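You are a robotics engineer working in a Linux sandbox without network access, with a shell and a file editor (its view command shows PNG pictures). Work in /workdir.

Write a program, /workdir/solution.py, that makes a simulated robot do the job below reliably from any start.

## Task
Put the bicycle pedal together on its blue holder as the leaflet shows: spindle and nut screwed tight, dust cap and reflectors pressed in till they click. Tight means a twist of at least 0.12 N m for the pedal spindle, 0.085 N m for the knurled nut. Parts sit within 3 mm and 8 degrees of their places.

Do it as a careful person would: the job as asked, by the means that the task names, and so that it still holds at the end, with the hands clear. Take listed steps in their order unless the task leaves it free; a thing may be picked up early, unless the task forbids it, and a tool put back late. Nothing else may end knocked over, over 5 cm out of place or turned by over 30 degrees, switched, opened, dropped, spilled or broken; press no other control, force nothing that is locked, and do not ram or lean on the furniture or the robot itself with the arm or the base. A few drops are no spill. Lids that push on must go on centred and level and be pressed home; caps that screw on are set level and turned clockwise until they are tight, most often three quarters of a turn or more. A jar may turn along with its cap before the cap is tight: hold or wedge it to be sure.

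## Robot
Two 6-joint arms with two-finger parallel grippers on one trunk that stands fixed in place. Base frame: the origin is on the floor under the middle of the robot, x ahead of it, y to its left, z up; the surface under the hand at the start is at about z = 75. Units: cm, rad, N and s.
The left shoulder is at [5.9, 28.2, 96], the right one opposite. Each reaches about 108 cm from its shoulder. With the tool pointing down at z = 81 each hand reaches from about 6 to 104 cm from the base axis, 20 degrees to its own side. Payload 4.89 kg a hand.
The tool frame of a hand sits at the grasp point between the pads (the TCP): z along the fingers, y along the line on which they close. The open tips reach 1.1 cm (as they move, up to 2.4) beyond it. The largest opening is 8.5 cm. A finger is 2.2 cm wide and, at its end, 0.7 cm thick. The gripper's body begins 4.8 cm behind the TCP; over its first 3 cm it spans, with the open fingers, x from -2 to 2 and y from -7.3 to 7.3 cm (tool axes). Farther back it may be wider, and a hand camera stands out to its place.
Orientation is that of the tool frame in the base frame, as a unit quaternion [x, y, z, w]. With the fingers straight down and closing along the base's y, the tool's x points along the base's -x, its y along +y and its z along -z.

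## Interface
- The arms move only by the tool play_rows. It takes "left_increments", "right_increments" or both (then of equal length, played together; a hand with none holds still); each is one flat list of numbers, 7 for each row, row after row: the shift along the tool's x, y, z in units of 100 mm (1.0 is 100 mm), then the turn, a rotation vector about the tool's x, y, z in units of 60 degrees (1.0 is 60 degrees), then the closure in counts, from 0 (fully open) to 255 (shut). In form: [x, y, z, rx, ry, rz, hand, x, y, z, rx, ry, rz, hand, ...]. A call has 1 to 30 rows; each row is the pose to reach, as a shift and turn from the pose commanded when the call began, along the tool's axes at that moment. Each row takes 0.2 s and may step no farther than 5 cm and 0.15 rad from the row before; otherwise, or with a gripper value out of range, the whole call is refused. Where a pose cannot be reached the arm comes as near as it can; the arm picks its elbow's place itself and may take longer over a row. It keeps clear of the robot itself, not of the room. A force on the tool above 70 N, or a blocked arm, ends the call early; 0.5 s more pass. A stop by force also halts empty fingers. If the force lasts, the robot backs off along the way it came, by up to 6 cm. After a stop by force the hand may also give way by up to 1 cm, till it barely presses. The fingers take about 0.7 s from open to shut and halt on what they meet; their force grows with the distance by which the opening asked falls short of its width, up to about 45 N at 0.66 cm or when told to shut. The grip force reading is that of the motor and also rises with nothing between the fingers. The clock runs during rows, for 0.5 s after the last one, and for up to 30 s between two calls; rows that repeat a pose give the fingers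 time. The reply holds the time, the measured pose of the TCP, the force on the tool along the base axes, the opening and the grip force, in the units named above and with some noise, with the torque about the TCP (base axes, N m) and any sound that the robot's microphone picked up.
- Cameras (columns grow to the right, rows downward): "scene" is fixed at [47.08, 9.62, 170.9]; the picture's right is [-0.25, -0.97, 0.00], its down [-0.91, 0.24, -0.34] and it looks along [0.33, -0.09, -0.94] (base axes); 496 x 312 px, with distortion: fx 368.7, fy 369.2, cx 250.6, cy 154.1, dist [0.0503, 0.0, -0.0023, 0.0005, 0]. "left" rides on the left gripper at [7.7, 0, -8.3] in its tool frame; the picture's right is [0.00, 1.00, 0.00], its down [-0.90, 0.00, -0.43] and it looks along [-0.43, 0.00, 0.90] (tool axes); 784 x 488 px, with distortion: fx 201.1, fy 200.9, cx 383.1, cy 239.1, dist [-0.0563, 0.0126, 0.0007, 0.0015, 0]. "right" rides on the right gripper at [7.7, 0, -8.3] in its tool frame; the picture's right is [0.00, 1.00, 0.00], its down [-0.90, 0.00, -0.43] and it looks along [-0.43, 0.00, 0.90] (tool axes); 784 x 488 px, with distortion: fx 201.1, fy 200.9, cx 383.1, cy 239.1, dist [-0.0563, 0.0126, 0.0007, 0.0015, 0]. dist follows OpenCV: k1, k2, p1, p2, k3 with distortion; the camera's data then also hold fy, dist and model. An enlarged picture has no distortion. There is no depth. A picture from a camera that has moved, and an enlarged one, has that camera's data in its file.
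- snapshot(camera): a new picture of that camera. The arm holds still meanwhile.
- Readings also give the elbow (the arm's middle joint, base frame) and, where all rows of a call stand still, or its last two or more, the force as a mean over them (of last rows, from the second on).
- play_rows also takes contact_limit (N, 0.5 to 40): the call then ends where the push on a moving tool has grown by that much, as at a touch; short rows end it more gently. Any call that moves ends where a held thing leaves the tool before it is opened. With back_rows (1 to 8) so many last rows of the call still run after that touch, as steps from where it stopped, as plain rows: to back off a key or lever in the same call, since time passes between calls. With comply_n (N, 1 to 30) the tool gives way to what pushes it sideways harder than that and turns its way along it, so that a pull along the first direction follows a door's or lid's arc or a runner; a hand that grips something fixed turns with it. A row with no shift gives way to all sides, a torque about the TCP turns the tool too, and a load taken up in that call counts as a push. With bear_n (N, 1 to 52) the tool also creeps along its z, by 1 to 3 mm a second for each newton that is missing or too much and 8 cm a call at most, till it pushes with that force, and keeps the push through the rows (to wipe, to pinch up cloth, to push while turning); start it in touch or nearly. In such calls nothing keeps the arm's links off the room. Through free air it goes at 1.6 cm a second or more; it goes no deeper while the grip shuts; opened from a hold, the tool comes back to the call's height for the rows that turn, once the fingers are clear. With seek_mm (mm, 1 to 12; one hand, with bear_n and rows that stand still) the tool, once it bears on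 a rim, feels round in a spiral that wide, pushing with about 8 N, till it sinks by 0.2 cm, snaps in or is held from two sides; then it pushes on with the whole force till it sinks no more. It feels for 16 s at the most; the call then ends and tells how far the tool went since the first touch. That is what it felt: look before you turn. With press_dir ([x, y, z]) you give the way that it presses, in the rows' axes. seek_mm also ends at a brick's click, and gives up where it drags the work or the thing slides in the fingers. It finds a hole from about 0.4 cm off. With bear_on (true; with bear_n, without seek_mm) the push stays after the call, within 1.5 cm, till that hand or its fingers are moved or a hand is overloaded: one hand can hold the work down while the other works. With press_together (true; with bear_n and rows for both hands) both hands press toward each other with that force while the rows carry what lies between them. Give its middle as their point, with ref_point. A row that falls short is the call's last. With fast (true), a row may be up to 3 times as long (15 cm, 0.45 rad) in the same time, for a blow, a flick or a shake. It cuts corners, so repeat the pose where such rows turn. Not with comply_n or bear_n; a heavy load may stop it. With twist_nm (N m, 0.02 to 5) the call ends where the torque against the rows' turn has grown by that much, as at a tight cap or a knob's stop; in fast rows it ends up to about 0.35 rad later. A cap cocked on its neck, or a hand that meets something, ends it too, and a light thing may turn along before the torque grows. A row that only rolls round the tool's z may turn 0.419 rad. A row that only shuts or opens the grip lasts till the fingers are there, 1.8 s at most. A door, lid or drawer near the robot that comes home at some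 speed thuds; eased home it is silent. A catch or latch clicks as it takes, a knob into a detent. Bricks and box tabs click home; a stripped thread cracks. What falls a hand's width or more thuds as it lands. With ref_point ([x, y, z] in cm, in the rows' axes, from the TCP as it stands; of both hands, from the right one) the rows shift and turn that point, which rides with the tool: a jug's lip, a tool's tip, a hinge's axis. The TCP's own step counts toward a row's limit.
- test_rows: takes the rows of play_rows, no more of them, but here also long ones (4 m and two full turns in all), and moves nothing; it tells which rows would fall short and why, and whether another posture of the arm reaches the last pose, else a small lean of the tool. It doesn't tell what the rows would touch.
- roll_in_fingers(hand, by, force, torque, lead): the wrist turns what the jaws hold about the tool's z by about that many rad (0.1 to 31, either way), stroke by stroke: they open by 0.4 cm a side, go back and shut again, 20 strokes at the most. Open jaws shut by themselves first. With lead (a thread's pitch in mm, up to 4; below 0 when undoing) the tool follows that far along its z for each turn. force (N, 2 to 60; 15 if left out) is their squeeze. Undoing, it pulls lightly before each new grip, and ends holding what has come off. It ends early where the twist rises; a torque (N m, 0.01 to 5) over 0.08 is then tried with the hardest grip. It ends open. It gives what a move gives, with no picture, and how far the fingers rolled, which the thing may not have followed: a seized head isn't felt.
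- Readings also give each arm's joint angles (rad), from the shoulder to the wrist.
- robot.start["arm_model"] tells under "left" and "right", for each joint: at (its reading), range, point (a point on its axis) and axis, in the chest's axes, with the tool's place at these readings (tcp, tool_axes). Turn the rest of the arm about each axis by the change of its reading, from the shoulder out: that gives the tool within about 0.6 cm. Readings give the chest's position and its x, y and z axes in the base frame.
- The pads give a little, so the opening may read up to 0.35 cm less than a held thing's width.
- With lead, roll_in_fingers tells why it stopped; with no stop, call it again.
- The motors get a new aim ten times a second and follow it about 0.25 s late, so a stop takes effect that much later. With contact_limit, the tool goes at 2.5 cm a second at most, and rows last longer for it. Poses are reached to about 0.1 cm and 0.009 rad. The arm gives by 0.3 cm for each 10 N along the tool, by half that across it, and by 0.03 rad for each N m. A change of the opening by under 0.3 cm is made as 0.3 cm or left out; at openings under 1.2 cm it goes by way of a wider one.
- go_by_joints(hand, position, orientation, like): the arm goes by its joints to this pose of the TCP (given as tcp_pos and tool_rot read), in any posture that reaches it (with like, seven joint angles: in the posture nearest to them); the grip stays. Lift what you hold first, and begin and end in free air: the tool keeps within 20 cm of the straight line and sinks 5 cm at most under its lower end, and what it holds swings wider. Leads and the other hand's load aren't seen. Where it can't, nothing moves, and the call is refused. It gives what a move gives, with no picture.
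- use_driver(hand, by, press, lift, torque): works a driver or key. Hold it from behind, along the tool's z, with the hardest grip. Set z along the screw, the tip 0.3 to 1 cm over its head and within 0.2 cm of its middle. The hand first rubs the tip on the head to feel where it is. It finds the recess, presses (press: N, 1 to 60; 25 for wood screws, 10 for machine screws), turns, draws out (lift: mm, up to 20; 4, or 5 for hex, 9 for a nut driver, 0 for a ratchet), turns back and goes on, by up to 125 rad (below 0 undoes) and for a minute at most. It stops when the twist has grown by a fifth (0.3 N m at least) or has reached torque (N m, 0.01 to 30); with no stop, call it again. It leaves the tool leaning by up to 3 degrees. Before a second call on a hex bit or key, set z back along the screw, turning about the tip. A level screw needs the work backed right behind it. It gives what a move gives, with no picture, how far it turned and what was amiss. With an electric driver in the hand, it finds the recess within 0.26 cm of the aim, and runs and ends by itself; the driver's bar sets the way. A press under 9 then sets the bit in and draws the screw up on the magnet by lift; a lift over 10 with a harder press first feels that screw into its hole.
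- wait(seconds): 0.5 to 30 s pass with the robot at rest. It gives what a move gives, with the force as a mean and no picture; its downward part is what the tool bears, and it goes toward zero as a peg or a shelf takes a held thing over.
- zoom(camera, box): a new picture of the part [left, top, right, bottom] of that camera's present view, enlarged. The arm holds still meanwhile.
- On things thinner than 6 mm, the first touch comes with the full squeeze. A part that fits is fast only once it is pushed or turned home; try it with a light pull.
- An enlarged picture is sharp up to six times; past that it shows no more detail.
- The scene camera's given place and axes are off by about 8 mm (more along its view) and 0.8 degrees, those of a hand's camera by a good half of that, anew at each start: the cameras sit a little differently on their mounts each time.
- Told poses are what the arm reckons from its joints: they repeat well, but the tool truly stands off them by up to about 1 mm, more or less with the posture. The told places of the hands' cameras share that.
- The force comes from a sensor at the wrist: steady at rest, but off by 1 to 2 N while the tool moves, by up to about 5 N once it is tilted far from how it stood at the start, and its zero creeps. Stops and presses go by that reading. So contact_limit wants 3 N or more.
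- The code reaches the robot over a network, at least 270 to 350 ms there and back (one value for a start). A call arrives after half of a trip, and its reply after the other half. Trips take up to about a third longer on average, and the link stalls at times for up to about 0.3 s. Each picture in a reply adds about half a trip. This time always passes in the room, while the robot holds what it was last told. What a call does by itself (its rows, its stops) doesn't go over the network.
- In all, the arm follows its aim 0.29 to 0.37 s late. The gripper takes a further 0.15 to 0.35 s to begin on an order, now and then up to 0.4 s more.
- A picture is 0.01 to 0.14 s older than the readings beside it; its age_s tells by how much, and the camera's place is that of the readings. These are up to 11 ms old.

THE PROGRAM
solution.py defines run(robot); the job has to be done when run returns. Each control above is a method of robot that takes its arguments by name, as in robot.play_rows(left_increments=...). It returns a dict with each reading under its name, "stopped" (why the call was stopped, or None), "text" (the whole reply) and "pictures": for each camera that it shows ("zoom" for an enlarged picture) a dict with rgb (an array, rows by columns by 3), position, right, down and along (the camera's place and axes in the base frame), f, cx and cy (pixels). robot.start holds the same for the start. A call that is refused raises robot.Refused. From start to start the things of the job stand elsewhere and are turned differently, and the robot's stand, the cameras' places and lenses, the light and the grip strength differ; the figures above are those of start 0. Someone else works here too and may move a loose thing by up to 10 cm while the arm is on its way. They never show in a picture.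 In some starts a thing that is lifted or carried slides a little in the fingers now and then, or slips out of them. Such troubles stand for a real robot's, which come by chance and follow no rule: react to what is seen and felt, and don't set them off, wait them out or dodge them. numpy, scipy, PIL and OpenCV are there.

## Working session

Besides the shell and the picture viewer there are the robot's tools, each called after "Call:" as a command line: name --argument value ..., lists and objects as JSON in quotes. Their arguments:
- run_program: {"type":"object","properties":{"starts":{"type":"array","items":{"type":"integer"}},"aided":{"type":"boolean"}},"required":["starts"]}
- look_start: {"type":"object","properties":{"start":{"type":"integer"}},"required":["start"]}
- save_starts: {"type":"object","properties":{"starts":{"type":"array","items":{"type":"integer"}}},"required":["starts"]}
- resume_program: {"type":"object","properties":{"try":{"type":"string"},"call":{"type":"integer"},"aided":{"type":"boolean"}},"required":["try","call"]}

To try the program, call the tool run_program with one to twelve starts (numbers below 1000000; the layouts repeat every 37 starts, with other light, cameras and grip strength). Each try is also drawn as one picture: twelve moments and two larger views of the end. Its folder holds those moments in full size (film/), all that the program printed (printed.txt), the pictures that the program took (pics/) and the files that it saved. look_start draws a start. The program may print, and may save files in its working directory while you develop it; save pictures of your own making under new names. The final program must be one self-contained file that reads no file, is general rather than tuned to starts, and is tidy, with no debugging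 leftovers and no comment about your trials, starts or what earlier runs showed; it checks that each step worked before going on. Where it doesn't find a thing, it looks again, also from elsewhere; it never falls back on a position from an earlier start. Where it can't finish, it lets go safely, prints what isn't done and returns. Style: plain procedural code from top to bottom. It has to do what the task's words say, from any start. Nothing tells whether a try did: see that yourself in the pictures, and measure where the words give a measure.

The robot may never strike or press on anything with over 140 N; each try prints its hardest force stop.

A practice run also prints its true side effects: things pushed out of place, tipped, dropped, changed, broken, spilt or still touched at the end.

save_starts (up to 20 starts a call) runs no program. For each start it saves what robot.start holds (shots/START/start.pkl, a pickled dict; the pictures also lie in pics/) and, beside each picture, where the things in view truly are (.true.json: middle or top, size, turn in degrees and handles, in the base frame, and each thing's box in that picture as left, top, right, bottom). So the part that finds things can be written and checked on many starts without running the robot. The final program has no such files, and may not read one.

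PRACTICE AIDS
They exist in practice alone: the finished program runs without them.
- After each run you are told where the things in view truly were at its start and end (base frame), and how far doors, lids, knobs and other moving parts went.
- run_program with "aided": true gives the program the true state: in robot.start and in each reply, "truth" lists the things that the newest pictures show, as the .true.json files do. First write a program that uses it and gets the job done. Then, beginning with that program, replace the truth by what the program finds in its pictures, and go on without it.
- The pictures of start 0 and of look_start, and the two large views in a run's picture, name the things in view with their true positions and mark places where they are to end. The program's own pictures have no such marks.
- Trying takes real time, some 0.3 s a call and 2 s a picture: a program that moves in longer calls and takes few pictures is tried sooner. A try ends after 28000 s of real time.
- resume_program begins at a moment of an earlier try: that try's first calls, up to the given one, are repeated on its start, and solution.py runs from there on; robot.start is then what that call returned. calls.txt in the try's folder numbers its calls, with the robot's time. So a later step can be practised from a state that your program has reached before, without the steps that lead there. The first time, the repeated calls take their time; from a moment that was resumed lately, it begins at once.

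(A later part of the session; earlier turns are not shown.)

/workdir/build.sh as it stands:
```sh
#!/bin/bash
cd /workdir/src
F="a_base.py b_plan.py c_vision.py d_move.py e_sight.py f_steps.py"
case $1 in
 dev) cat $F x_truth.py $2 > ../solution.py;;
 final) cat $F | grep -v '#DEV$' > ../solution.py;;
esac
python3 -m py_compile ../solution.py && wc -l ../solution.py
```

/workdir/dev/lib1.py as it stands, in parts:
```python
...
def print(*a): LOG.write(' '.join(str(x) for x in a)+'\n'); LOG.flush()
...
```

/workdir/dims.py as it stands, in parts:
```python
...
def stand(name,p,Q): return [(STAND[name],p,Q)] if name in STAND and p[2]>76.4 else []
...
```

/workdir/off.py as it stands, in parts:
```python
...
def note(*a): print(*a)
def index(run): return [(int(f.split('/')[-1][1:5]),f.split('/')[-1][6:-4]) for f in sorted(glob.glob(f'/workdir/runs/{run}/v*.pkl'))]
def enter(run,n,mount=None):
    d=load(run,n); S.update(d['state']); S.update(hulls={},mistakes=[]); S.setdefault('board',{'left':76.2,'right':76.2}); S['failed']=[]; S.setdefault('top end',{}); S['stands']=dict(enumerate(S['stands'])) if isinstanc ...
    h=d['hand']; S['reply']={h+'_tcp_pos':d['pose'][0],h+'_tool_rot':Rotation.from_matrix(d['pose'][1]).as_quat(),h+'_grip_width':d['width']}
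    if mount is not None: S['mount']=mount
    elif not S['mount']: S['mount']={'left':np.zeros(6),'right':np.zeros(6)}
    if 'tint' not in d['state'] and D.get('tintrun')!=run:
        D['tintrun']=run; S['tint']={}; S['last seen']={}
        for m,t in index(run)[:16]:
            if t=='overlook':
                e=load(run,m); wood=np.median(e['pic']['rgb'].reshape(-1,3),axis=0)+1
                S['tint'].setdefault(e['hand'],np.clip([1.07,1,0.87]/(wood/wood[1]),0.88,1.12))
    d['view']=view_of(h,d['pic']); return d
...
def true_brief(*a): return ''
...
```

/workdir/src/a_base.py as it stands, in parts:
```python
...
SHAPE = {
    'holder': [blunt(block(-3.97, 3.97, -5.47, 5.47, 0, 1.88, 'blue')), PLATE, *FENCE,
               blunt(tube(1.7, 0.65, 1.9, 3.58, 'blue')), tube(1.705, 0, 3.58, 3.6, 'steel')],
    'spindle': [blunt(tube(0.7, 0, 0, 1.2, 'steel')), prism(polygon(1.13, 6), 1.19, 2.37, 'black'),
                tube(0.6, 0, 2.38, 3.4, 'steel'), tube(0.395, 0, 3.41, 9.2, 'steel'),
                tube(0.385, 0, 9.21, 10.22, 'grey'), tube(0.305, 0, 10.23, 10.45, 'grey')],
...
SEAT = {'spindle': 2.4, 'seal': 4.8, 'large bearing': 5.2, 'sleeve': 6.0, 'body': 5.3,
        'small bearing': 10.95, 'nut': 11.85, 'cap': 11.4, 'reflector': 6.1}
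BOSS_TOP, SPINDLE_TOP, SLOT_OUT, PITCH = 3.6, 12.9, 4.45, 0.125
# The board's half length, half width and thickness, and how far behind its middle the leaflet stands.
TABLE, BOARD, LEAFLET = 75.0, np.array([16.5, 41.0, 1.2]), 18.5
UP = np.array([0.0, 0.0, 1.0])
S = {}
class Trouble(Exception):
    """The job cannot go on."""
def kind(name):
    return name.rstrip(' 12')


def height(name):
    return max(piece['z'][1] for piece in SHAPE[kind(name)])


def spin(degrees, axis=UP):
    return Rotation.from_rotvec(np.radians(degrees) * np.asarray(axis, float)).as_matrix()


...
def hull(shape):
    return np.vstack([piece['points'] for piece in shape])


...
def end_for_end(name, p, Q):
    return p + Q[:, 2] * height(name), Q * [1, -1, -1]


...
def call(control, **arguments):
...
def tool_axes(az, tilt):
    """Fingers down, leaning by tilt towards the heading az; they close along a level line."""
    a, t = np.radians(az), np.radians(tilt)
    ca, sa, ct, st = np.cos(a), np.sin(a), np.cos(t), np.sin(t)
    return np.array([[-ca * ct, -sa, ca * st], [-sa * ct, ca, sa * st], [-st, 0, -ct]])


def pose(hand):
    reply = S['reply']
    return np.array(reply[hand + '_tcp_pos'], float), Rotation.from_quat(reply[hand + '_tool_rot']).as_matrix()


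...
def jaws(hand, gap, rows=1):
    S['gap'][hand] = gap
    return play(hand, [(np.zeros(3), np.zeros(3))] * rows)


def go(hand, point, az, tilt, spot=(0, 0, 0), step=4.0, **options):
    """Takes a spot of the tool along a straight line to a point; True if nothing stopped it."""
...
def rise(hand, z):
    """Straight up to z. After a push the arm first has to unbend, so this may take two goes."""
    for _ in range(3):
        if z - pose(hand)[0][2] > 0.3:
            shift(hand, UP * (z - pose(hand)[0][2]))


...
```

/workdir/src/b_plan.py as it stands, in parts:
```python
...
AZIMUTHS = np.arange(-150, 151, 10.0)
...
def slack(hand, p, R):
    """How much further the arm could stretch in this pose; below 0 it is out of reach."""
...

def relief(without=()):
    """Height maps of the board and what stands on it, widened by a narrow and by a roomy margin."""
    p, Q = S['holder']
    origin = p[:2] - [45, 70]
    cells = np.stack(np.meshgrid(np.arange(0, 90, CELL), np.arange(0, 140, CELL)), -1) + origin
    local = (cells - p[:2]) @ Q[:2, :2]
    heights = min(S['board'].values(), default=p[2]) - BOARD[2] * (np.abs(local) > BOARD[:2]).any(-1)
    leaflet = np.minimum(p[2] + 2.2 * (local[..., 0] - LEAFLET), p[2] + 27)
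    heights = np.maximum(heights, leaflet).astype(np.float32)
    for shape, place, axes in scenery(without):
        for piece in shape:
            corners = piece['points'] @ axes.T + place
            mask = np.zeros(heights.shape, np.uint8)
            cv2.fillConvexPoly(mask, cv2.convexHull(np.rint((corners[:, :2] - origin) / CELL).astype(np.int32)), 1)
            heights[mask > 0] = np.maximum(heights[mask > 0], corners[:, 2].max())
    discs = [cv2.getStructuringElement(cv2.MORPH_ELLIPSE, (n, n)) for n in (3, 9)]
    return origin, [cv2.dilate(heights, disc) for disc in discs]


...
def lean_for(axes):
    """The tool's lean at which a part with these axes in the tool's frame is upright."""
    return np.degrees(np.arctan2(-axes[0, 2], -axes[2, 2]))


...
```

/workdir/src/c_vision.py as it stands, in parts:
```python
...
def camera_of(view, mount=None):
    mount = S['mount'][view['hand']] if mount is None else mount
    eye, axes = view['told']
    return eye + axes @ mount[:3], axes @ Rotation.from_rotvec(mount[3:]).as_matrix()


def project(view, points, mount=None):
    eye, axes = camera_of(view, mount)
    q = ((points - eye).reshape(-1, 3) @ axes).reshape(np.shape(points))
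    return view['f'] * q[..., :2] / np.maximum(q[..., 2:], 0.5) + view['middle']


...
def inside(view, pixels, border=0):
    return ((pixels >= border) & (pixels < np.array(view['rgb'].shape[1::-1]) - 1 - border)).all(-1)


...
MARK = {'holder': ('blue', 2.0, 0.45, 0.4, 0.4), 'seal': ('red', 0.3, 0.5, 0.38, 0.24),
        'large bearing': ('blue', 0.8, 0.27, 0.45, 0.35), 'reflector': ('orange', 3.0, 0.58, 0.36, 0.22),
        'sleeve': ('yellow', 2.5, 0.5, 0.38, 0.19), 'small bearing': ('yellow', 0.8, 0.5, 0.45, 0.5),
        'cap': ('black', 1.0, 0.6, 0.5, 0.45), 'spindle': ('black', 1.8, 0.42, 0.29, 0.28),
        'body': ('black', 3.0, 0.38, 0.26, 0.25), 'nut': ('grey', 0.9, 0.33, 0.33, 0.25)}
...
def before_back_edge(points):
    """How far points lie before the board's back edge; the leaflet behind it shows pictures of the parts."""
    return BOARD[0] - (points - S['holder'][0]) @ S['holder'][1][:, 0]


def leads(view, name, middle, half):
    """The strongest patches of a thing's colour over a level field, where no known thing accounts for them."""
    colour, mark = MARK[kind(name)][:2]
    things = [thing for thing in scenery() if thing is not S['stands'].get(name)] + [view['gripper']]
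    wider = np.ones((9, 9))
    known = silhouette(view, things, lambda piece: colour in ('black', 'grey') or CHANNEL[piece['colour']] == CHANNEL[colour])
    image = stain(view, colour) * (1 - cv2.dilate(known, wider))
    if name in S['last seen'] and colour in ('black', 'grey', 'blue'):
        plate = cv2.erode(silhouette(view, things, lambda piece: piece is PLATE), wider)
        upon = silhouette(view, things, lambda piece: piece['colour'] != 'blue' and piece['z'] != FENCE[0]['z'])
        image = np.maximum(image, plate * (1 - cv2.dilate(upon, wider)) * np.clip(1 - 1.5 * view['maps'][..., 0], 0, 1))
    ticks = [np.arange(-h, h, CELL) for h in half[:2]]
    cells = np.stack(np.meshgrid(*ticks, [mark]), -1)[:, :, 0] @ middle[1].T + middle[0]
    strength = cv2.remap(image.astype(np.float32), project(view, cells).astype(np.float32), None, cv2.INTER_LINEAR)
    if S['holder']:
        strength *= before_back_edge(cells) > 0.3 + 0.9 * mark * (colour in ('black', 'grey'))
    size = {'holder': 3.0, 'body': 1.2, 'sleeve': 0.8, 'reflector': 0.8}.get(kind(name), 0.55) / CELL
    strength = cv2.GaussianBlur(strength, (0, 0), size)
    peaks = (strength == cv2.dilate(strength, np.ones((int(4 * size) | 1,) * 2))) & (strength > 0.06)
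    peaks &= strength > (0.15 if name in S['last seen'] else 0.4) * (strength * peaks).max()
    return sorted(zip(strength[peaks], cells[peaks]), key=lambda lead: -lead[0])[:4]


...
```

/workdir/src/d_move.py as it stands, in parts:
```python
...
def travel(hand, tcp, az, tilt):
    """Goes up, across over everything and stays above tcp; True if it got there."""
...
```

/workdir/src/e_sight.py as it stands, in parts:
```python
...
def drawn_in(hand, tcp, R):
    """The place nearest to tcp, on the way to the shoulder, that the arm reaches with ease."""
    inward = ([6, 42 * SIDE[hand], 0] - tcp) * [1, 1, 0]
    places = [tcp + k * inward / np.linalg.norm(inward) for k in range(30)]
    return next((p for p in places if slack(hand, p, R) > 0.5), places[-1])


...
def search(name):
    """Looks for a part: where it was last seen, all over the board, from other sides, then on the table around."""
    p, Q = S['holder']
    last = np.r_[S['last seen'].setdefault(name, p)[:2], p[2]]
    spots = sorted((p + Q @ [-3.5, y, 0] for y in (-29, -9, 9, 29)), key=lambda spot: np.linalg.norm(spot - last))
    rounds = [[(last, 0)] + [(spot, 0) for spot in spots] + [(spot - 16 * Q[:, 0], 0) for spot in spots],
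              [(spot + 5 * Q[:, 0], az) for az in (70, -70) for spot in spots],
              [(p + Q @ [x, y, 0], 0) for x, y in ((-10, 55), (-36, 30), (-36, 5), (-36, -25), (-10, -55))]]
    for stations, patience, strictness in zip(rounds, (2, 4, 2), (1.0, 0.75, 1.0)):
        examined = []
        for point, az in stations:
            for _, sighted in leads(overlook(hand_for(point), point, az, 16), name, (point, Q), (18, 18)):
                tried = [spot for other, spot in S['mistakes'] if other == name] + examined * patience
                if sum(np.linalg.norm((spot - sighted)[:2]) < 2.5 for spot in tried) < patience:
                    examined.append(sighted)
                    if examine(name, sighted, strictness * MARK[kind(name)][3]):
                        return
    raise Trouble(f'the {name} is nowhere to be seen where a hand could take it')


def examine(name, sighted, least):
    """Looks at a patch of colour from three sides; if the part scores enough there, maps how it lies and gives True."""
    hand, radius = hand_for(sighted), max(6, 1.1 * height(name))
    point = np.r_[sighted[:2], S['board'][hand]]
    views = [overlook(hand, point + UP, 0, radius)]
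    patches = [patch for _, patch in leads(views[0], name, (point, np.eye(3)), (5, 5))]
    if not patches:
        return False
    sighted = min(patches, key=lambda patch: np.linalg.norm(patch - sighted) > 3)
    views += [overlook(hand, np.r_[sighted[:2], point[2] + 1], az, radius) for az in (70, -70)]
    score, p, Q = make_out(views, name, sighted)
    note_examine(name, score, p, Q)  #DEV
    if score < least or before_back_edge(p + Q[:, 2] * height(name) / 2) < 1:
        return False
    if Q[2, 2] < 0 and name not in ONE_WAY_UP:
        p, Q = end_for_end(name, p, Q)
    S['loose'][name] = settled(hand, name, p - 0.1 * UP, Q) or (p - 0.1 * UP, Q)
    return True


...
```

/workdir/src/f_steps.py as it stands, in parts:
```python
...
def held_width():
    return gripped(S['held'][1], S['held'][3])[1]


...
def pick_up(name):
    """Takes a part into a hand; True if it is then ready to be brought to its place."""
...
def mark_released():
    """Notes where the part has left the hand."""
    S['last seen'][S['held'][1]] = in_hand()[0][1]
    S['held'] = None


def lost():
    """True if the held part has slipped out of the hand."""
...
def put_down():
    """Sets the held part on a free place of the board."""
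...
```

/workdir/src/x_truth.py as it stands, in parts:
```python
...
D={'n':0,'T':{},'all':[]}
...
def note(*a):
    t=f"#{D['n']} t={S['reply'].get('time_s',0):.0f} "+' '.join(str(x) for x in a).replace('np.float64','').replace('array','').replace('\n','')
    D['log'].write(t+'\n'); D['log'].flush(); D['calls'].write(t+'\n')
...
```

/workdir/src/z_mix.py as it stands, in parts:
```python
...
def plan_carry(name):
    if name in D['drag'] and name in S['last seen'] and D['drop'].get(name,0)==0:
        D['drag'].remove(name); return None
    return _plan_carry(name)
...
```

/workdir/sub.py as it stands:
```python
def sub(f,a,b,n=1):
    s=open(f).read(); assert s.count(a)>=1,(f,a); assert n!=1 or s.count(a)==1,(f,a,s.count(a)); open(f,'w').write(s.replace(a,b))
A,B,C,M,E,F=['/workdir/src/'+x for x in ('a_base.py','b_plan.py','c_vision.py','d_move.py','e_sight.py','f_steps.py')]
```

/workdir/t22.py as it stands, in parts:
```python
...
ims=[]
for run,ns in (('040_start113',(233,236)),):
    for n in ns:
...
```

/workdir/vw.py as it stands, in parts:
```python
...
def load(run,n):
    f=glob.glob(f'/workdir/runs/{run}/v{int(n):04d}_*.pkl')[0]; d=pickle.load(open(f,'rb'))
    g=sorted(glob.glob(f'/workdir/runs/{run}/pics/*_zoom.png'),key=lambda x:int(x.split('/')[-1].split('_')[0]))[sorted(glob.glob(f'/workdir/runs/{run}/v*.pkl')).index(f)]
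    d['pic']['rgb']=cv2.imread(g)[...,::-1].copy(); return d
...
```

View /workdir/pics/a.png

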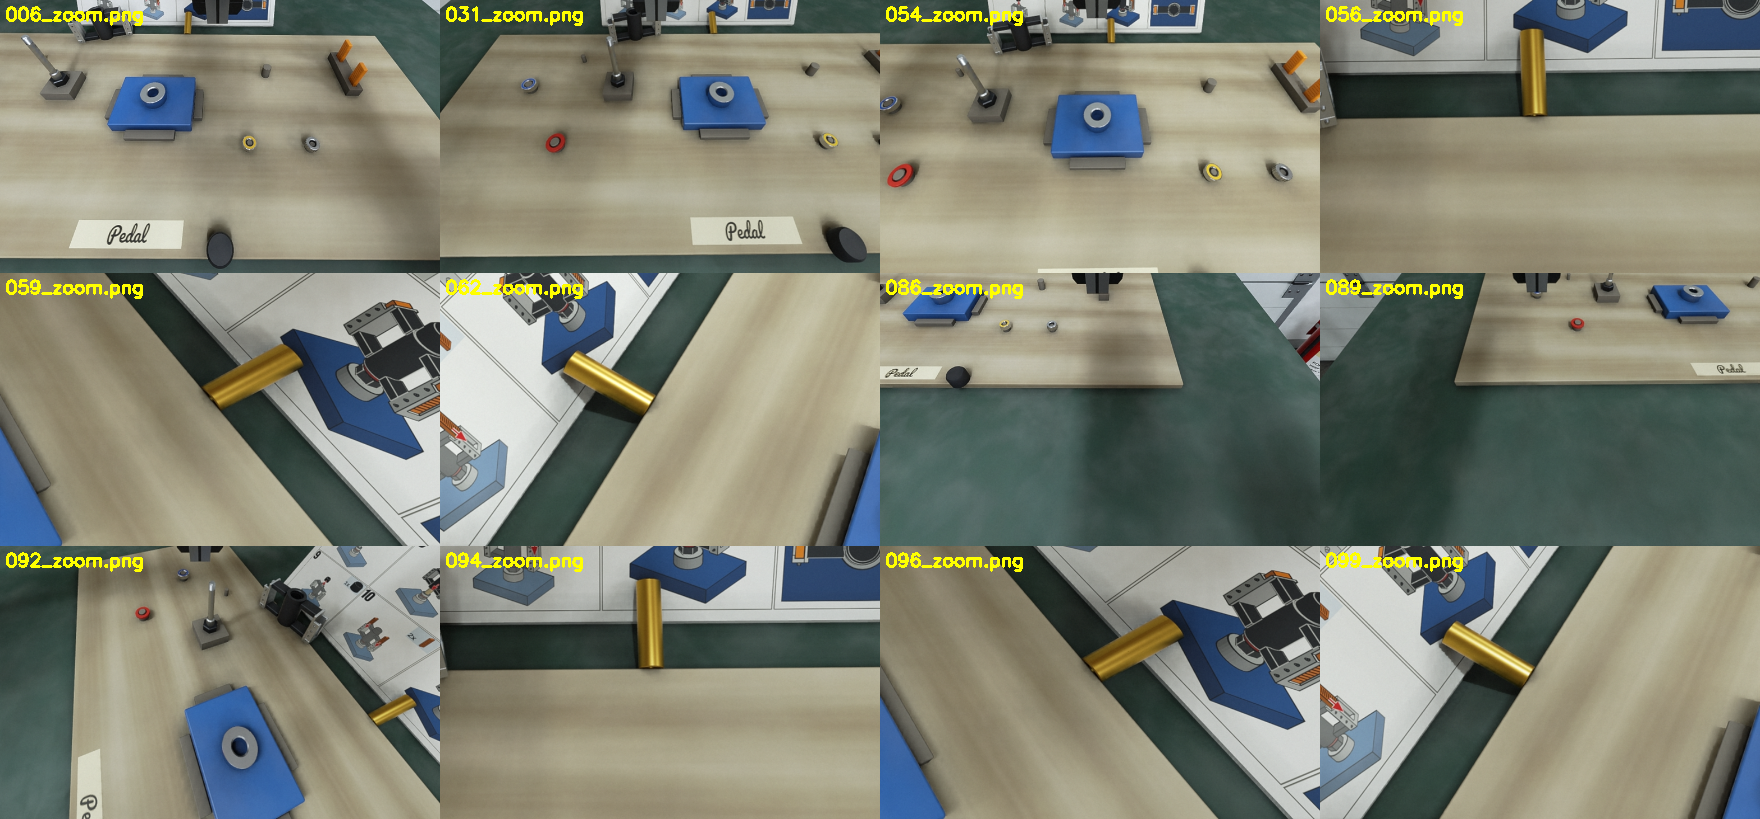

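Call:
save_starts --starts '[20,57,94,131,168,205]'

```text
shots/20: start.pkl, pics/000_scene.true.json, pics/000_right.true.json, pics/000_left.true.json
shots/57: start.pkl, pics/000_scene.true.json, pics/000_right.true.json, pics/000_left.true.json
shots/94: start.pkl, pics/000_scene.true.json, pics/000_right.true.json, pics/000_left.true.json
shots/131: start.pkl, pics/000_scene.true.json, pics/000_right.true.json, pics/000_left.true.json
shots/168: start.pkl, pics/000_scene.true.json, pics/000_right.true.json, pics/000_left.true.json
shots/205: start.pkl, pics/000_scene.true.json, pics/000_right.true.json, pics/000_left.true.json
```

```bash
cd /workdir; python3 - <<'E'
import json,glob
for k in (20,57,94,131,168,205):
    T={}
    for f in glob.glob(f'shots/{k}/pics/*.true.json'):
        j=json.load(open(f))
        for t in (j if isinstance(j,list) else j.get('things',[])): T[t['name']]=t
    print(k,T.get('spacer sleeve'),[n for n in T if 'leaf' in n or 'card' in n or 'board' in n])
E
grep -h -o "'name': '[a-z ]*'" -r /dev/null; python3 - <<'E'
import pickle,glob
seen={}
for f in glob.glob('/workdir/runs/041_start15*/v00*.pkl'):
    for t in pickle.load(open(f,'rb'))['truth']: seen[t['name']]=t
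for n,t in seen.items():
    if not any(k in n for k in('bearing','seal','sleeve','nut','cap','reflector','spindle','body')): print(t)
E
```

```text
20 {'name': 'spacer sleeve', 'centre': [102.8, -3.7, 77.1], 'size': [1.4, 1.3, 5.0], 'yaw': -126.0, 'tilt': 65, 'foot_top_z': [75.1, 79.0], 'box': [304, 342, 309, 358]} []
57 {'name': 'spacer sleeve', 'centre': [102.8, -3.7, 77.1], 'size': [1.4, 1.3, 5.0], 'yaw': -126.0, 'tilt': 65, 'foot_top_z': [75.1, 79.0], 'box': [320, 344, 326, 363]} ['pedal project board']
94 {'name': 'spacer sleeve', 'centre': [102.8, -3.7, 77.1], 'size': [1.4, 1.3, 5.0], 'yaw': -126.0, 'tilt': 65, 'foot_top_z': [75.1, 79.0], 'box': [309, 343, 314, 359]} []
131 {'name': 'spacer sleeve', 'centre': [102.8, -3.7, 77.1], 'size': [1.4, 1.3, 5.0], 'yaw': -126.0, 'tilt': 65, 'foot_top_z': [75.1, 79.0], 'box': [316, 353, 322, 365]} ['pedal project board']
168 {'name': 'spacer sleeve', 'centre': [102.8, -3.7, 77.1], 'size': [1.4, 1.3, 5.0], 'yaw': -126.0, 'tilt': 65, 'foot_top_z': [75.1, 79.0]} ['pedal project board']
205 {'name': 'spacer sleeve', 'centre': [102.8, -3.7, 77.1], 'size': [1.4, 1.3, 5.0], 'yaw': -126.0, 'tilt': 65, 'foot_top_z': [75.1, 79.0], 'box': [312, 346, 317, 364]} []
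{'name': 'pedal holder', 'centre': [84.0, 4.0, 78.0], 'size': [11.0, 8.0, 3.6], 'yaw': -90.0, 'tilt': 0, 'foot_top_z': [76.2, 79.8]}
{'name': 'pedal project board', 'centre': [84.0, 4.0, 76.7], 'size': [82.0, 33.0, 3.4], 'yaw': -90.0, 'tilt': 0, 'foot_top_z': [75.0, 78.4]}
{'name': 'pedal leaflet', 'centre': [113.9, 4.0, 88.3], 'size': [42.0, 19.3, 26.5], 'yaw': -90.0, 'tilt': 0, 'foot_top_z': [75.0, 101.5]}
```

```bash
cd /workdir; cat > t27.py <<'E'
from off import *
import os
for run in sorted(os.listdir('runs')):
    if run[:3] not in('041','040'): continue
    T={}
    for f in glob.glob(f'runs/{run}/v00*.pkl'):
        for t in pickle.load(open(f,'rb'))['truth']: T[t['name']]=t
    if 'pedal leaflet' in T: print(run,np.subtract(T['pedal leaflet']['centre'],T['pedal holder']['centre']),T['pedal leaflet']['size'],T['pedal leaflet']['yaw'])
run='040_start113'
ds=[(n,enter(run,n)) for n,t in index(run) if t=='overlook' and 245<n<310]
def sample(view,x0,slope):
    y,z=np.meshgrid(np.arange(-15,15,0.1),np.arange(1,9,0.1))
    P=np.stack([84+x0+z/slope,4+y,75+z],-1); px=project(view,P).astype(np.float32)
    return cv2.remap(view['rgb'].mean(-1),px,None,cv2.INTER_LINEAR),inside(view,px,3)
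good=[(n,d) for n,d in ds if sample(d['view'],20.25,2.3)[1].mean()>0.3]
print([(n,camera_of(d['view'])[0].round(0),sample(d['view'],20.25,2.3)[1].mean().round(2)) for n,d in good])
res=[]
for x0 in np.arange(19.4,21.2,0.1):
    for slope in (1.4,1.7,1.9,2.1,2.3,2.5,2.8,3.1,3.5):
        ims=[sample(d['view'],x0,slope) for n,d in good]; c=[]
        ims=[(a-cv2.GaussianBlur(a,(0,0),5),m) for a,m in ims]
        for i in range(len(ims)):
            for j in range(i):
                m=ims[i][1]&ims[j][1]
                if m.mean()>0.15: c.append(np.corrcoef(ims[i][0][m],ims[j][0][m])[0,1])
        res.append((round(np.mean(c),3),round(x0,1),slope))
print(sorted(res)[::-1][:8],S['holder'][0])
E
python3 t27.py 2>&1 | sed 's/np.float64//g' | cut -c1-700
```

```text
040_start111 [28.5  3.5 10.3] [42.0, 19.3, 26.5] -91.0
040_start112 [29.7 -2.9 10.3] [42.0, 19.3, 26.5] -89.0
040_start113 [29.9  0.  10.3] [42.0, 19.3, 26.5] -90.0
040_start114 [29.9  0.  10.3] [42.0, 19.3, 26.5] -90.0
040_start115 [29.9  0.  10.3] [42.0, 19.3, 26.5] -90.0
040_start116 [28.1 -1.6 10.3] [42.0, 19.3, 26.5] -89.0
040_start117 [28.3 -4.8 10.3] [42.0, 19.3, 26.5] -90.0
040_start118 [29.1 -2.1 10.3] [42.0, 19.3, 26.5] -90.0
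040_start119 [29.3 -0.7 10.3] [42.0, 19.3, 26.5] -89.0
040_start120 [29.9  0.  10.3] [42.0, 19.3, 26.5] -90.0
040_start121 [ 29.  -12.1  10.3] [42.0, 19.3, 26.5] -91.0
040_start122 [29.4 -0.6 10.3] [42.0, 19.3, 26.5] -91.0
041_start150 [29.9  0.  10.3] [42.0, 19.3, 26.5] -90.0
041_start151 [29.9  0.  10.3] [42.0, 19.3, 26.5] -90.0
041_start156 [29.3 -0.7 10.3] [42.0, 19.3, 26.5] -89.0
041_start158 [ 29.  -12.1  10.3] [42.0, 19.3, 26.5] -91.0
041_start160 [29.1 -0.3 10.3] [42.0, 19.3, 26.5] -91.0
041_start162 [29.9  0.  10.3] [42.0, 19.3, 26.5] -90.0
041_start164 [28.5 -1.2 10.3] [42.0, 19.3, 26.5] -92.0
041_start167 [29.3 -0.3 10.3] [42.0, 19.3, 26.5] -89.0
[(248, array([ 71.,   4., 105.]), (0.68)), (254, array([ 67.,  -5., 105.]), (0.45)), (258, array([ 80.,  -2., 106.]), (0.33)), (261, array([ 67.,  13., 105.]), (0.45)), (267, array([ 82.,   5., 106.]), (0.36)), (270, array([ 67., -25., 105.]), (0.46)), (289, array([ 67.,  33., 105.]), (0.44))]
[((0.473), (19.5), 1.7), ((0.472), (19.7), 1.9), ((0.47), (19.9), 2.1), ((0.469), (19.8), 1.9), ((0.469), (19.6), 1.7), ((0.468), (20.0), 2.3), ((0.468), (19.8), 2.1), ((0.466), (20.1), 2.3)] [84.11  4.04 76.3 ]
```

```bash
cd /workdir; python3 - <<'E'
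from sub import *
sub(A,"""# The board's half length, half width and thickness, and how far behind its middle the leaflet stands.
TABLE, BOARD, LEAFLET = 75.0, np.array([16.5, 41.0, 1.2]), 18.5""","""# The board's half length, half width and thickness, and how near behind its middle the leaflet may stand.
TABLE, BOARD, LEAFLET = 75.0, np.array([16.5, 41.0, 1.2]), 18.0""")
sub(B,"""def relief(without=()):""","""def leaflet_foot():
    \"\"\"How far behind the board's middle the leaning leaflet begins at the least; no part lies behind it.\"\"\"
    p, Q = S['holder']
    corners = [(hull(SHAPE[kind(name)]) @ axes.T + place - p) @ Q for name, (place, axes) in S['loose'].items()]
    return max([LEAFLET] + [(each[:, 0] - (each[:, 2] + BOARD[2]) / 2.2).max() for each in corners])


def relief(without=()):""")
sub(B,"""    leaflet = np.minimum(p[2] + 2.2 * (local[..., 0] - LEAFLET), p[2] + 27)
""","""    leaflet = p[2] - BOARD[2] + np.minimum(2.2 * (local[..., 0] - leaflet_foot()), 28)
""")
sub(C,"""    if S['holder']:
        strength *= before_back_edge(cells) > 0.3 + 0.9 * mark * (colour in ('black', 'grey'))
""","""    if S['holder']:
        at_the_back = before_back_edge(middle[0]) < 3.5
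        strength *= before_back_edge(cells) > (-3 if at_the_back else 0.3 + 0.9 * mark * (colour in ('black', 'grey')))
""")
sub(E,"""    if score < least or before_back_edge(p + Q[:, 2] * height(name) / 2) < 1:
        return False
""","""    room = before_back_edge(p + Q[:, 2] * height(name) / 2)
    if score < (least if room > 1 else 1.2 * MARK[kind(name)][3]) or room < -4:
        return False
""")
sub(E,"""    \"\"\"Looks for a part: where it was last seen, all over the board, from other sides, then on the table around.\"\"\"""","""    \"\"\"Looks for a part: where it was last seen, all over the board, behind it, from other sides, then all around.\"\"\"""")
sub(E,"""              [(spot + 5 * Q[:, 0], az) for az in (70, -70) for spot in spots],
""","""              [(spot + 18 * Q[:, 0], 0) for spot in spots],
              [(spot + 5 * Q[:, 0], az) for az in (70, -70) for spot in spots],
""")
sub(E,"zip(rounds, (2, 4, 2), (1.0, 0.75, 1.0))","zip(rounds, (2, 2, 4, 2), (1.0, 1.0, 0.75, 1.0))")
E
cat src/z_mix.py src/z_slip.py; cat > t28.py <<'E'
from off import *
S.update(stands={},loose={},fitted={},hulls={},busy='left',held=None,slots=[-1,1],board={'left':76.2,'right':76.2},mistakes=[],failed=[])
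S.update({'last seen':{'sleeve':0,'body':0},'top end':{}})
for name,hy,c,yaw,lean,roll in (('sleeve',-1,(102.8,-3.7,77.1),0,58,0),('sleeve',4,(101.9,-1,76.4),-25,105,0),('sleeve',4,(102,-1,75.7),90,90,0),('sleeve',4,(101.3,-1,75.7),90,90,0),('sleeve',4,(102,5,77.5),0,0,0),('body',4,(102.9,-11.9,78.1),3,54,90),('body',4,(102.9,0,78.1),3,54,90),('body',4,(102.5,0,78.0),3,15,90)):
    S['holder']=(np.array([84,hy,76.2]),np.eye(3)); S['fitted']={}
    for n in ['spindle','seal','large bearing']: S['fitted'][n]=(UP*SEAT[n],spin(90))
    Q=spin(yaw)@spin(lean,(0,1,0))@spin(roll); p=np.array(c)-Q[:,2]*height(name)/2
    if Q[2,2]<0: p,Q=end_for_end(name,p,Q)
    S['loose']={name:(p,Q)}
    pl=plan_carry(name); print(name,c,lean,round(leaflet_foot(),1),pl and (pl[:2],pl[3:]))
E
python3 t28.py | sed 's/np.float64//g'
```

```text
import os,re,fcntl
def my_index():
    m=re.search(r'start(\d+)',os.getcwd())
    if m: return int(m.group(1))%37
    with open('/tmp/z_count','a+') as f:
        fcntl.flock(f,fcntl.LOCK_EX); f.seek(0); n=len(f.read()); f.write('x'); return n
CONF=[dict(flip=['nut']),dict(flip=['large bearing','nut']),dict(drop={'sleeve':1,'cap':1},drag=['sleeve','cap']),dict(drop={'reflector 1':1,'large bearing':1},drag=['reflector 1','large bearing']),
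      dict(drop={'sleeve':2,'seal':1}),dict(drop={'sleeve':2,'seal':1}),dict(drop={'large bearing':1,'small bearing':1,'nut':1}),dict(drop={'large bearing':1,'small bearing':1,'nut':1}),
      dict(drop={'reflector 1':1,'reflector 2':1}),dict(drop={'reflector 1':1,'reflector 2':1}),dict(drop={'reflector 1':1,'reflector 2':1}),dict(drop={'cap':1,'body':1,'spindle':1})]
_survey=survey
def survey():
    D.update(drop={},flip=[],drag=[]); c=CONF[my_index()%len(CONF)]; D.update(c); note('CONF',os.getcwd(),c); _survey()
_plan_carry=plan_carry
def plan_carry(name):
    if name in D['drag'] and name in S['last seen'] and D['drop'].get(name,0)==0:
        D['drag'].remove(name); return None
    return _plan_carry(name)
_mount2=mount
def flip(name):
    global TILTS,stopover,still_there
    t0,s0,st=TILTS,stopover,still_there
    for _ in range(3):
        if pick_up(name): break
    put_down(); search(name)
    TILTS=(45,50); still_there=lambda *a:True
    try:
        for _ in range(3):
            if pick_up(name): break
        TILTS=t0
        if S['held']:
            hand,_,foot,axes=S['held']; stopover=lambda axes:(0,lean_for(axes)-(90 if name=='nut' else 108))
            put_down(); S['top end'][name]=-(pose(hand)[1]@axes[:,2])
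    finally: TILTS,stopover,still_there=t0,s0,st
    call('snapshot',camera=S['busy']); note('FLIPPED',true_brief(name))
def mount(name,*a,**k):
    if name in D['flip']:
        D['flip'].remove(name); flip(name)
    return _mount2(name,*a,**k)
_line_up=line_up
def line_up(hand,name,entry,again):
    rng=D.setdefault('rng',np.random.default_rng(int(abs(S['robot'].start['right_tcp_pos'][0]*1000+S['robot'].start['left_tcp_pos'][1]*77))+D.get('seed',0)))
    if D['drop'].get(name,0)<=0: return _line_up(hand,name,entry,again)
    D['drop'][name]-=1; S['mistakes']=[]
    cost,az,tilt=arrival(hand,S['held'][1:],held_width()+0.6,tower_relief(name))
    rise(hand,travel_height(pose(hand)[1]))
    p=pose(hand)[0]; az0,tilt0=angles(hand); end=goal_of(name)[0]-tool_axes(az,tilt)@S['held'][2]; end[2]=max(p[2],travel_height(tool_axes(az,tilt))); L=np.linalg.norm(end-p)
    a=np.clip(1-(rng.uniform(3,12) if rng.random()<0.7 else rng.uniform(3,max(L,4)))/L,0,1)
    if abs(tilt-tilt0)>20 or abs(az-az0)>40: travel(hand,p+(end-p)*a,az,tilt); az0,tilt0=az,tilt
    go(hand,p+(end-p)*a,az0+a*(az-az0),tilt0+a*(tilt-tilt0))
    S['gap'][hand]=held_width()+1.2
    b=min(1,a+7/L)
    go(hand,p+(end-p)*b,az0+b*(az-az0),tilt0+b*(tilt-tilt0),step=2.0)
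    note('DROP',name,p+(end-p)*a-S['holder'][0])
    S['gap'][hand]=0
    lost()
    return None
_mount=mount
def mount(name,*a,**k):
    for i in range(9):
        left=D['drop'].get(name,0)
        try: return _mount(name,*a,**k)
        except Trouble as e:
            if 'would not go' not in str(e) or D['drop'].get(name,0)==left: raise
sleeve (102.8, -3.7, 77.1) 58 20.0 (('right', False), (3.6, (0.0), 40, array([0.7 , 0.  , 1.98]), (2.6000000022)))
sleeve (101.9, -1, 76.4) 105 20.0 (('left', False), (3.6, (-25.0), 40, array([0.9 , 0.  , 2.18]), (2.6000000022)))
sleeve (102, -1, 75.7) 90 18.4 None
sleeve (101.3, -1, 75.7) 90 18.0 None
sleeve (102, 5, 77.5) 0 18.7 (('left', np.True_), (4.0, (-10.0), 35, array([0. , 0. , 1.2]), (2.6000000022)))
body (102.9, -11.9, 78.1) 54 20.5 (('right', False), (3.05, (3.0), 35, array([0.7 , 0.  , 1.98]), (4.0000000022)))
body (102.9, 0, 78.1) 54 20.5 (('left', False), (3.05, (0.0), 50, array([0.7 , 0.  , 1.98]), (4.095746307890207)))
body (102.5, 0, 78.0) 15 19.2 None
```

```bash
cd /workdir; cat > src/z_back.py <<'E'
def back_trials():
    rng=np.random.default_rng(int(abs(S['robot'].start['right_tcp_pos'][0]*1000)))
    for name in ('sleeve','body'):
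        p0=S['loose'][name][0].copy()
        if before_back_edge(p0)>3: continue
        try:
            for trial in range(4):
                S['mistakes']=[]
                for _ in range(7):
                    if pick_up(name): break
                else: raise Trouble('no grasp')
                note('HOLDING',name,trial)
                if trial==3: put_down(); search(name); break
                hand=S['held'][0]; tilt=lean_for(S['held'][3]); foot=S['held'][2]
                spot=S['holder'][0]+[rng.uniform(14.8,16.2),p0[1]-S['holder'][0][1],rng.uniform(4,9)]
                if trial==0 and abs(p0[2]-76.2)<0.3 and before_back_edge(p0)>0: rise(hand,pose(hand)[0][2]+rng.uniform(5,9))
                else:
                    az=max(AZIMUTHS,key=lambda a:slack(hand,spot-tool_axes(a,tilt)@foot,tool_axes(a,tilt)))
                    tcp=drawn_in(hand,spot-tool_axes(az,tilt)@foot,tool_axes(az,tilt))
                    travel(hand,tcp,az,tilt); go(hand,tcp,az,tilt)
                if lost(): continue
                w=held_width(); mark_released(); jaws(hand,w+1.5); rise(hand,96); call('snapshot',camera=hand)
                note('DROP',name,S['last seen'][name]-S['holder'][0],true_brief(name),S['holder'][0])
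        except Trouble as e:
            note('FAILED',name,e,true_brief(name))
def search(name,_search=search):
    global overlook
    o=overlook; n=[0]
    def counted(*a):
        n[0]+=1
        if n[0]>26: raise Trouble('search too long')
        return o(*a)
    overlook=counted
    try: _search(name)
    finally: overlook=o
D['steps']=lambda steps:[steps[0],('back',back_trials)]
E
./build.sh dev z_back.py
```

```text
1985 ../solution.py
```

Call:
run_program --starts '[57,63,187,188,197,199]' --aided true

```text
start 57: the program ran to its end; ended at 1098 s after 378 calls; force stops 0; side effects: none; picture: runs/045_start57/film.png
truly, at the start (base frame, cm): seal ring middle [78.0, 21.0, 77.4], turned -90.0 degrees; large bearing middle [87.0, 28.0, 77.4], turned -90.0 degrees; spacer sleeve middle [102.8, -3.7, 77.1], turned -126.0 degrees; pedal body middle [99.8, 12.3, 79.2], turned -75.0 degrees; small bearing middle [78.0, -14.0, 77.4], turned -90.0 degrees; pedal spindle middle [87.0, 14.0, 82.0], turned -90.0 degrees; knurled nut middle [78.0, -22.0, 77.2], turned -90.0 degrees; dust cap middle [68.1, -10.3, 77.2], turned 36.0 degrees; pedal reflector middle [87.5, -31.0, 79.1], turned -90.0 degrees; pedal reflector middle [92.5, -31.0, 79.1], turned -90.0 degrees; pedal holder middle [84.0, -1.0, 78.0], turned -90.0 degrees; pedal project board middle [84.0, -1.0, 76.7], turned -90.0 degrees
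truly, at the end (base frame, cm): seal ring middle [78.0, 21.0, 77.4], turned -90.0 degrees; large bearing middle [87.0, 28.0, 77.4], turned -90.0 degrees; spacer sleeve middle [103.2, -0.2, 75.7], turned -2.0 degrees; pedal body middle [102.8, 12.3, 78.2], turned -88.0 degrees; small bearing middle [78.0, -14.0, 77.4], turned -90.0 degrees; pedal spindle middle [87.0, 14.0, 82.0], turned -90.0 degrees; knurled nut middle [78.0, -22.0, 77.2], turned -90.0 degrees; dust cap middle [68.1, -10.3, 77.2], turned 36.0 degrees; pedal reflector middle [87.5, -31.0, 79.1], turned -90.0 degrees; pedal reflector middle [92.5, -31.0, 79.1], turned -90.0 degrees
truly, parts that move: garage door second panel turns from -150 (shut) to 150 (open) degrees: -0 at the start, -0 to -0 on the way, -0 at the end
The pedal is assembled.

start 63: the program ran to its end; ended at 383 s after 166 calls; force stops 0; side effects: none; picture: runs/045_start63/film.png
truly, at the start (base frame, cm): seal ring middle [78.0, 26.0, 77.4], turned -90.0 degrees; large bearing middle [87.0, 33.0, 77.4], turned -90.0 degrees; spacer sleeve middle [99.0, -0.2, 78.7], turned 168.0 degrees; pedal body middle [96.0, -16.0, 79.2], turned -43.0 degrees; small bearing middle [78.0, -9.0, 77.4], turned -90.0 degrees; pedal spindle middle [87.0, 19.0, 82.0], turned -90.0 degrees; knurled nut middle [78.0, -17.0, 77.2], turned -90.0 degrees; dust cap middle [73.9, -32.0, 77.2], turned -116.0 degrees; pedal reflector middle [87.5, -26.0, 79.1], turned -90.0 degrees; pedal reflector middle [92.5, -26.0, 79.1], turned -90.0 degrees; pedal holder middle [84.0, 4.0, 78.0], turned -90.0 degrees; pedal project board middle [84.0, 4.0, 76.7], turned -90.0 degrees
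truly, at the end (base frame, cm): seal ring middle [78.0, 26.0, 77.4], turned -90.0 degrees; large bearing middle [87.0, 33.0, 77.4], turned -90.0 degrees; spacer sleeve middle [73.1, 16.1, 78.7], turned -144.0 degrees; pedal body middle [96.0, -16.0, 79.2], turned -43.0 degrees; small bearing middle [78.0, -9.0, 77.4], turned -90.0 degrees; pedal spindle middle [87.0, 19.0, 82.0], turned -90.0 degrees; knurled nut middle [78.0, -17.0, 77.2], turned -90.0 degrees; dust cap middle [73.9, -32.0, 77.2], turned -116.0 degrees; pedal reflector middle [87.5, -26.0, 79.1], turned -90.0 degrees; pedal reflector middle [92.5, -26.0, 79.1], turned -90.0 degrees
The pedal is assembled.

start 187: the program ran to its end; ended at 723 s after 225 calls; force stops 0; side effects: none; picture: runs/045_start187/film.png
truly, at the start (base frame, cm): seal ring middle [78.0, 26.0, 77.4], turned -90.0 degrees; large bearing middle [87.0, 33.0, 77.4], turned -90.0 degrees; spacer sleeve middle [96.1, 0.6, 78.7], turned 126.0 degrees; pedal body middle [99.9, -12.2, 79.2], turned 108.0 degrees; small bearing middle [78.0, -9.0, 77.4], turned -90.0 degrees; pedal spindle middle [87.0, 19.0, 82.0], turned -90.0 degrees; knurled nut middle [78.0, -17.0, 77.2], turned -90.0 degrees; dust cap middle [72.1, 4.4, 77.2], turned -85.0 degrees; pedal reflector middle [87.5, -26.0, 79.1], turned -90.0 degrees; pedal reflector middle [92.5, -26.0, 79.1], turned -90.0 degrees; pedal holder middle [84.0, 4.0, 78.0], turned -90.0 degrees; pedal project board middle [84.0, 4.0, 76.7], turned -90.0 degrees
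truly, at the end (base frame, cm): seal ring middle [78.0, 26.0, 77.4], turned -90.0 degrees; large bearing middle [87.0, 33.0, 77.4], turned -90.0 degrees; spacer sleeve middle [96.1, 0.6, 78.7], turned 126.0 degrees; pedal body middle [73.1, 15.9, 79.2], turned -4.0 degrees; small bearing middle [78.0, -9.0, 77.4], turned -90.0 degrees; pedal spindle middle [87.0, 19.0, 82.0], turned -90.0 degrees; knurled nut middle [78.0, -17.0, 77.2], turned -90.0 degrees; dust cap middle [72.1, 4.4, 77.2], turned -85.0 degrees; pedal reflector middle [87.5, -26.0, 79.1], turned -90.0 degrees; pedal reflector middle [92.5, -26.0, 79.1], turned -90.0 degrees
The pedal is assembled.

start 188: the program ran to its end; ended at 370 s after 132 calls; force stops 0; side effects: none; picture: runs/045_start188/film.png
truly, at the start (base frame, cm): seal ring middle [78.0, 26.0, 77.4], turned -90.0 degrees; large bearing middle [87.0, 33.0, 77.4], turned -90.0 degrees; spacer sleeve middle [94.1, 1.2, 78.7], turned 174.0 degrees; pedal body middle [99.2, 8.5, 79.2], turned 67.0 degrees; small bearing middle [78.0, -9.0, 77.4], turned -90.0 degrees; pedal spindle middle [87.0, 19.0, 82.0], turned -90.0 degrees; knurled nut middle [78.0, -17.0, 77.2], turned -90.0 degrees; dust cap middle [73.5, -29.4, 77.2], turned -33.0 degrees; pedal reflector middle [87.5, -26.0, 79.1], turned -90.0 degrees; pedal reflector middle [92.5, -26.0, 79.1], turned -90.0 degrees; pedal holder middle [84.0, 4.0, 78.0], turned -90.0 degrees; pedal project board middle [84.0, 4.0, 76.7], turned -90.0 degrees
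truly, at the end (base frame, cm): seal ring middle [78.0, 26.0, 77.4], turned -90.0 degrees; large bearing middle [87.0, 33.0, 77.4], turned -90.0 degrees; spacer sleeve middle [94.1, 1.2, 78.7], turned 174.0 degrees; pedal body middle [72.9, 16.0, 79.2], turned -73.0 degrees; small bearing middle [78.0, -9.0, 77.4], turned -90.0 degrees; pedal spindle middle [87.0, 19.0, 82.0], turned -90.0 degrees; knurled nut middle [78.0, -17.0, 77.2], turned -90.0 degrees; dust cap middle [73.5, -29.4, 77.2], turned -33.0 degrees; pedal reflector middle [87.5, -26.0, 79.1], turned -90.0 degrees; pedal reflector middle [92.5, -26.0, 79.1], turned -90.0 degrees
The pedal is assembled.

start 197: the program ran to its end; ended at 346 s after 149 calls; force stops 0; side effects: none; picture: runs/045_start197/film.png
truly, at the start (base frame, cm): seal ring middle [78.0, 26.0, 77.4], turned -90.0 degrees; large bearing middle [87.0, 33.0, 77.4], turned -90.0 degrees; spacer sleeve middle [99.1, 5.2, 78.7], turned -53.0 degrees; pedal body middle [84.8, -4.8, 79.2], turned 180.0 degrees; small bearing middle [78.0, -9.0, 77.4], turned -90.0 degrees; pedal spindle middle [87.0, 19.0, 82.0], turned -90.0 degrees; knurled nut middle [78.0, -17.0, 77.2], turned -90.0 degrees; dust cap middle [76.5, -30.2, 77.2], turned 175.0 degrees; pedal reflector middle [87.5, -26.0, 79.1], turned -90.0 degrees; pedal reflector middle [92.5, -26.0, 79.1], turned -90.0 degrees; pedal holder middle [84.0, 4.0, 78.0], turned -90.0 degrees; pedal project board middle [84.0, 4.0, 76.7], turned -90.0 degrees
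truly, at the end (base frame, cm): seal ring middle [78.0, 26.0, 77.4], turned -90.0 degrees; large bearing middle [87.0, 33.0, 77.4], turned -90.0 degrees; spacer sleeve middle [73.0, 16.1, 78.7], turned -28.0 degrees; pedal body middle [84.8, -4.8, 79.2], turned 180.0 degrees; small bearing middle [78.0, -9.0, 77.4], turned -90.0 degrees; pedal spindle middle [87.0, 19.0, 82.0], turned -90.0 degrees; knurled nut middle [78.0, -17.0, 77.2], turned -90.0 degrees; dust cap middle [76.5, -30.2, 77.2], turned 175.0 degrees; pedal reflector middle [87.5, -26.0, 79.1], turned -90.0 degrees; pedal reflector middle [92.5, -26.0, 79.1], turned -90.0 degrees
The pedal is assembled.

start 199: the program ran to its end; ended at 538 s after 207 calls; force stops 0; side effects: none; picture: runs/045_start199/film.png
truly, at the start (base frame, cm): seal ring middle [78.0, 26.0, 77.4], turned -90.0 degrees; large bearing middle [87.0, 33.0, 77.4], turned -90.0 degrees; spacer sleeve middle [99.2, 21.0, 78.7], turned 102.0 degrees; pedal body middle [98.6, -3.8, 79.2], turned -56.0 degrees; small bearing middle [78.0, -9.0, 77.4], turned -90.0 degrees; pedal spindle middle [87.0, 19.0, 82.0], turned -90.0 degrees; knurled nut middle [78.0, -17.0, 77.2], turned -90.0 degrees; dust cap middle [73.1, -5.3, 77.2], turned -168.0 degrees; pedal reflector middle [87.5, -26.0, 79.1], turned -90.0 degrees; pedal reflector middle [92.5, -26.0, 79.1], turned -90.0 degrees; pedal holder middle [84.0, 4.0, 78.0], turned -90.0 degrees
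truly, at the end (base frame, cm): seal ring middle [78.0, 26.0, 77.4], turned -90.0 degrees; large bearing middle [87.0, 33.0, 77.4], turned -90.0 degrees; spacer sleeve middle [73.1, 16.1, 78.7], turned 20.0 degrees; pedal body middle [73.0, -26.0, 79.2], turned -94.0 degrees; small bearing middle [78.0, -9.0, 77.4], turned -90.0 degrees; pedal spindle middle [87.0, 19.0, 82.0], turned -90.0 degrees; knurled nut middle [78.0, -17.0, 77.2], turned -90.0 degrees; dust cap middle [73.1, -5.3, 77.2], turned -168.0 degrees; pedal reflector middle [87.5, -26.0, 79.1], turned -90.0 degrees; pedal reflector middle [92.5, -26.0, 79.1], turned -90.0 degrees
truly, parts that move: garage door second panel turns from -150 (shut) to 150 (open) degrees: -0 at the start, -0 to -0 on the way, -0 at the end
The pedal is assembled.
```

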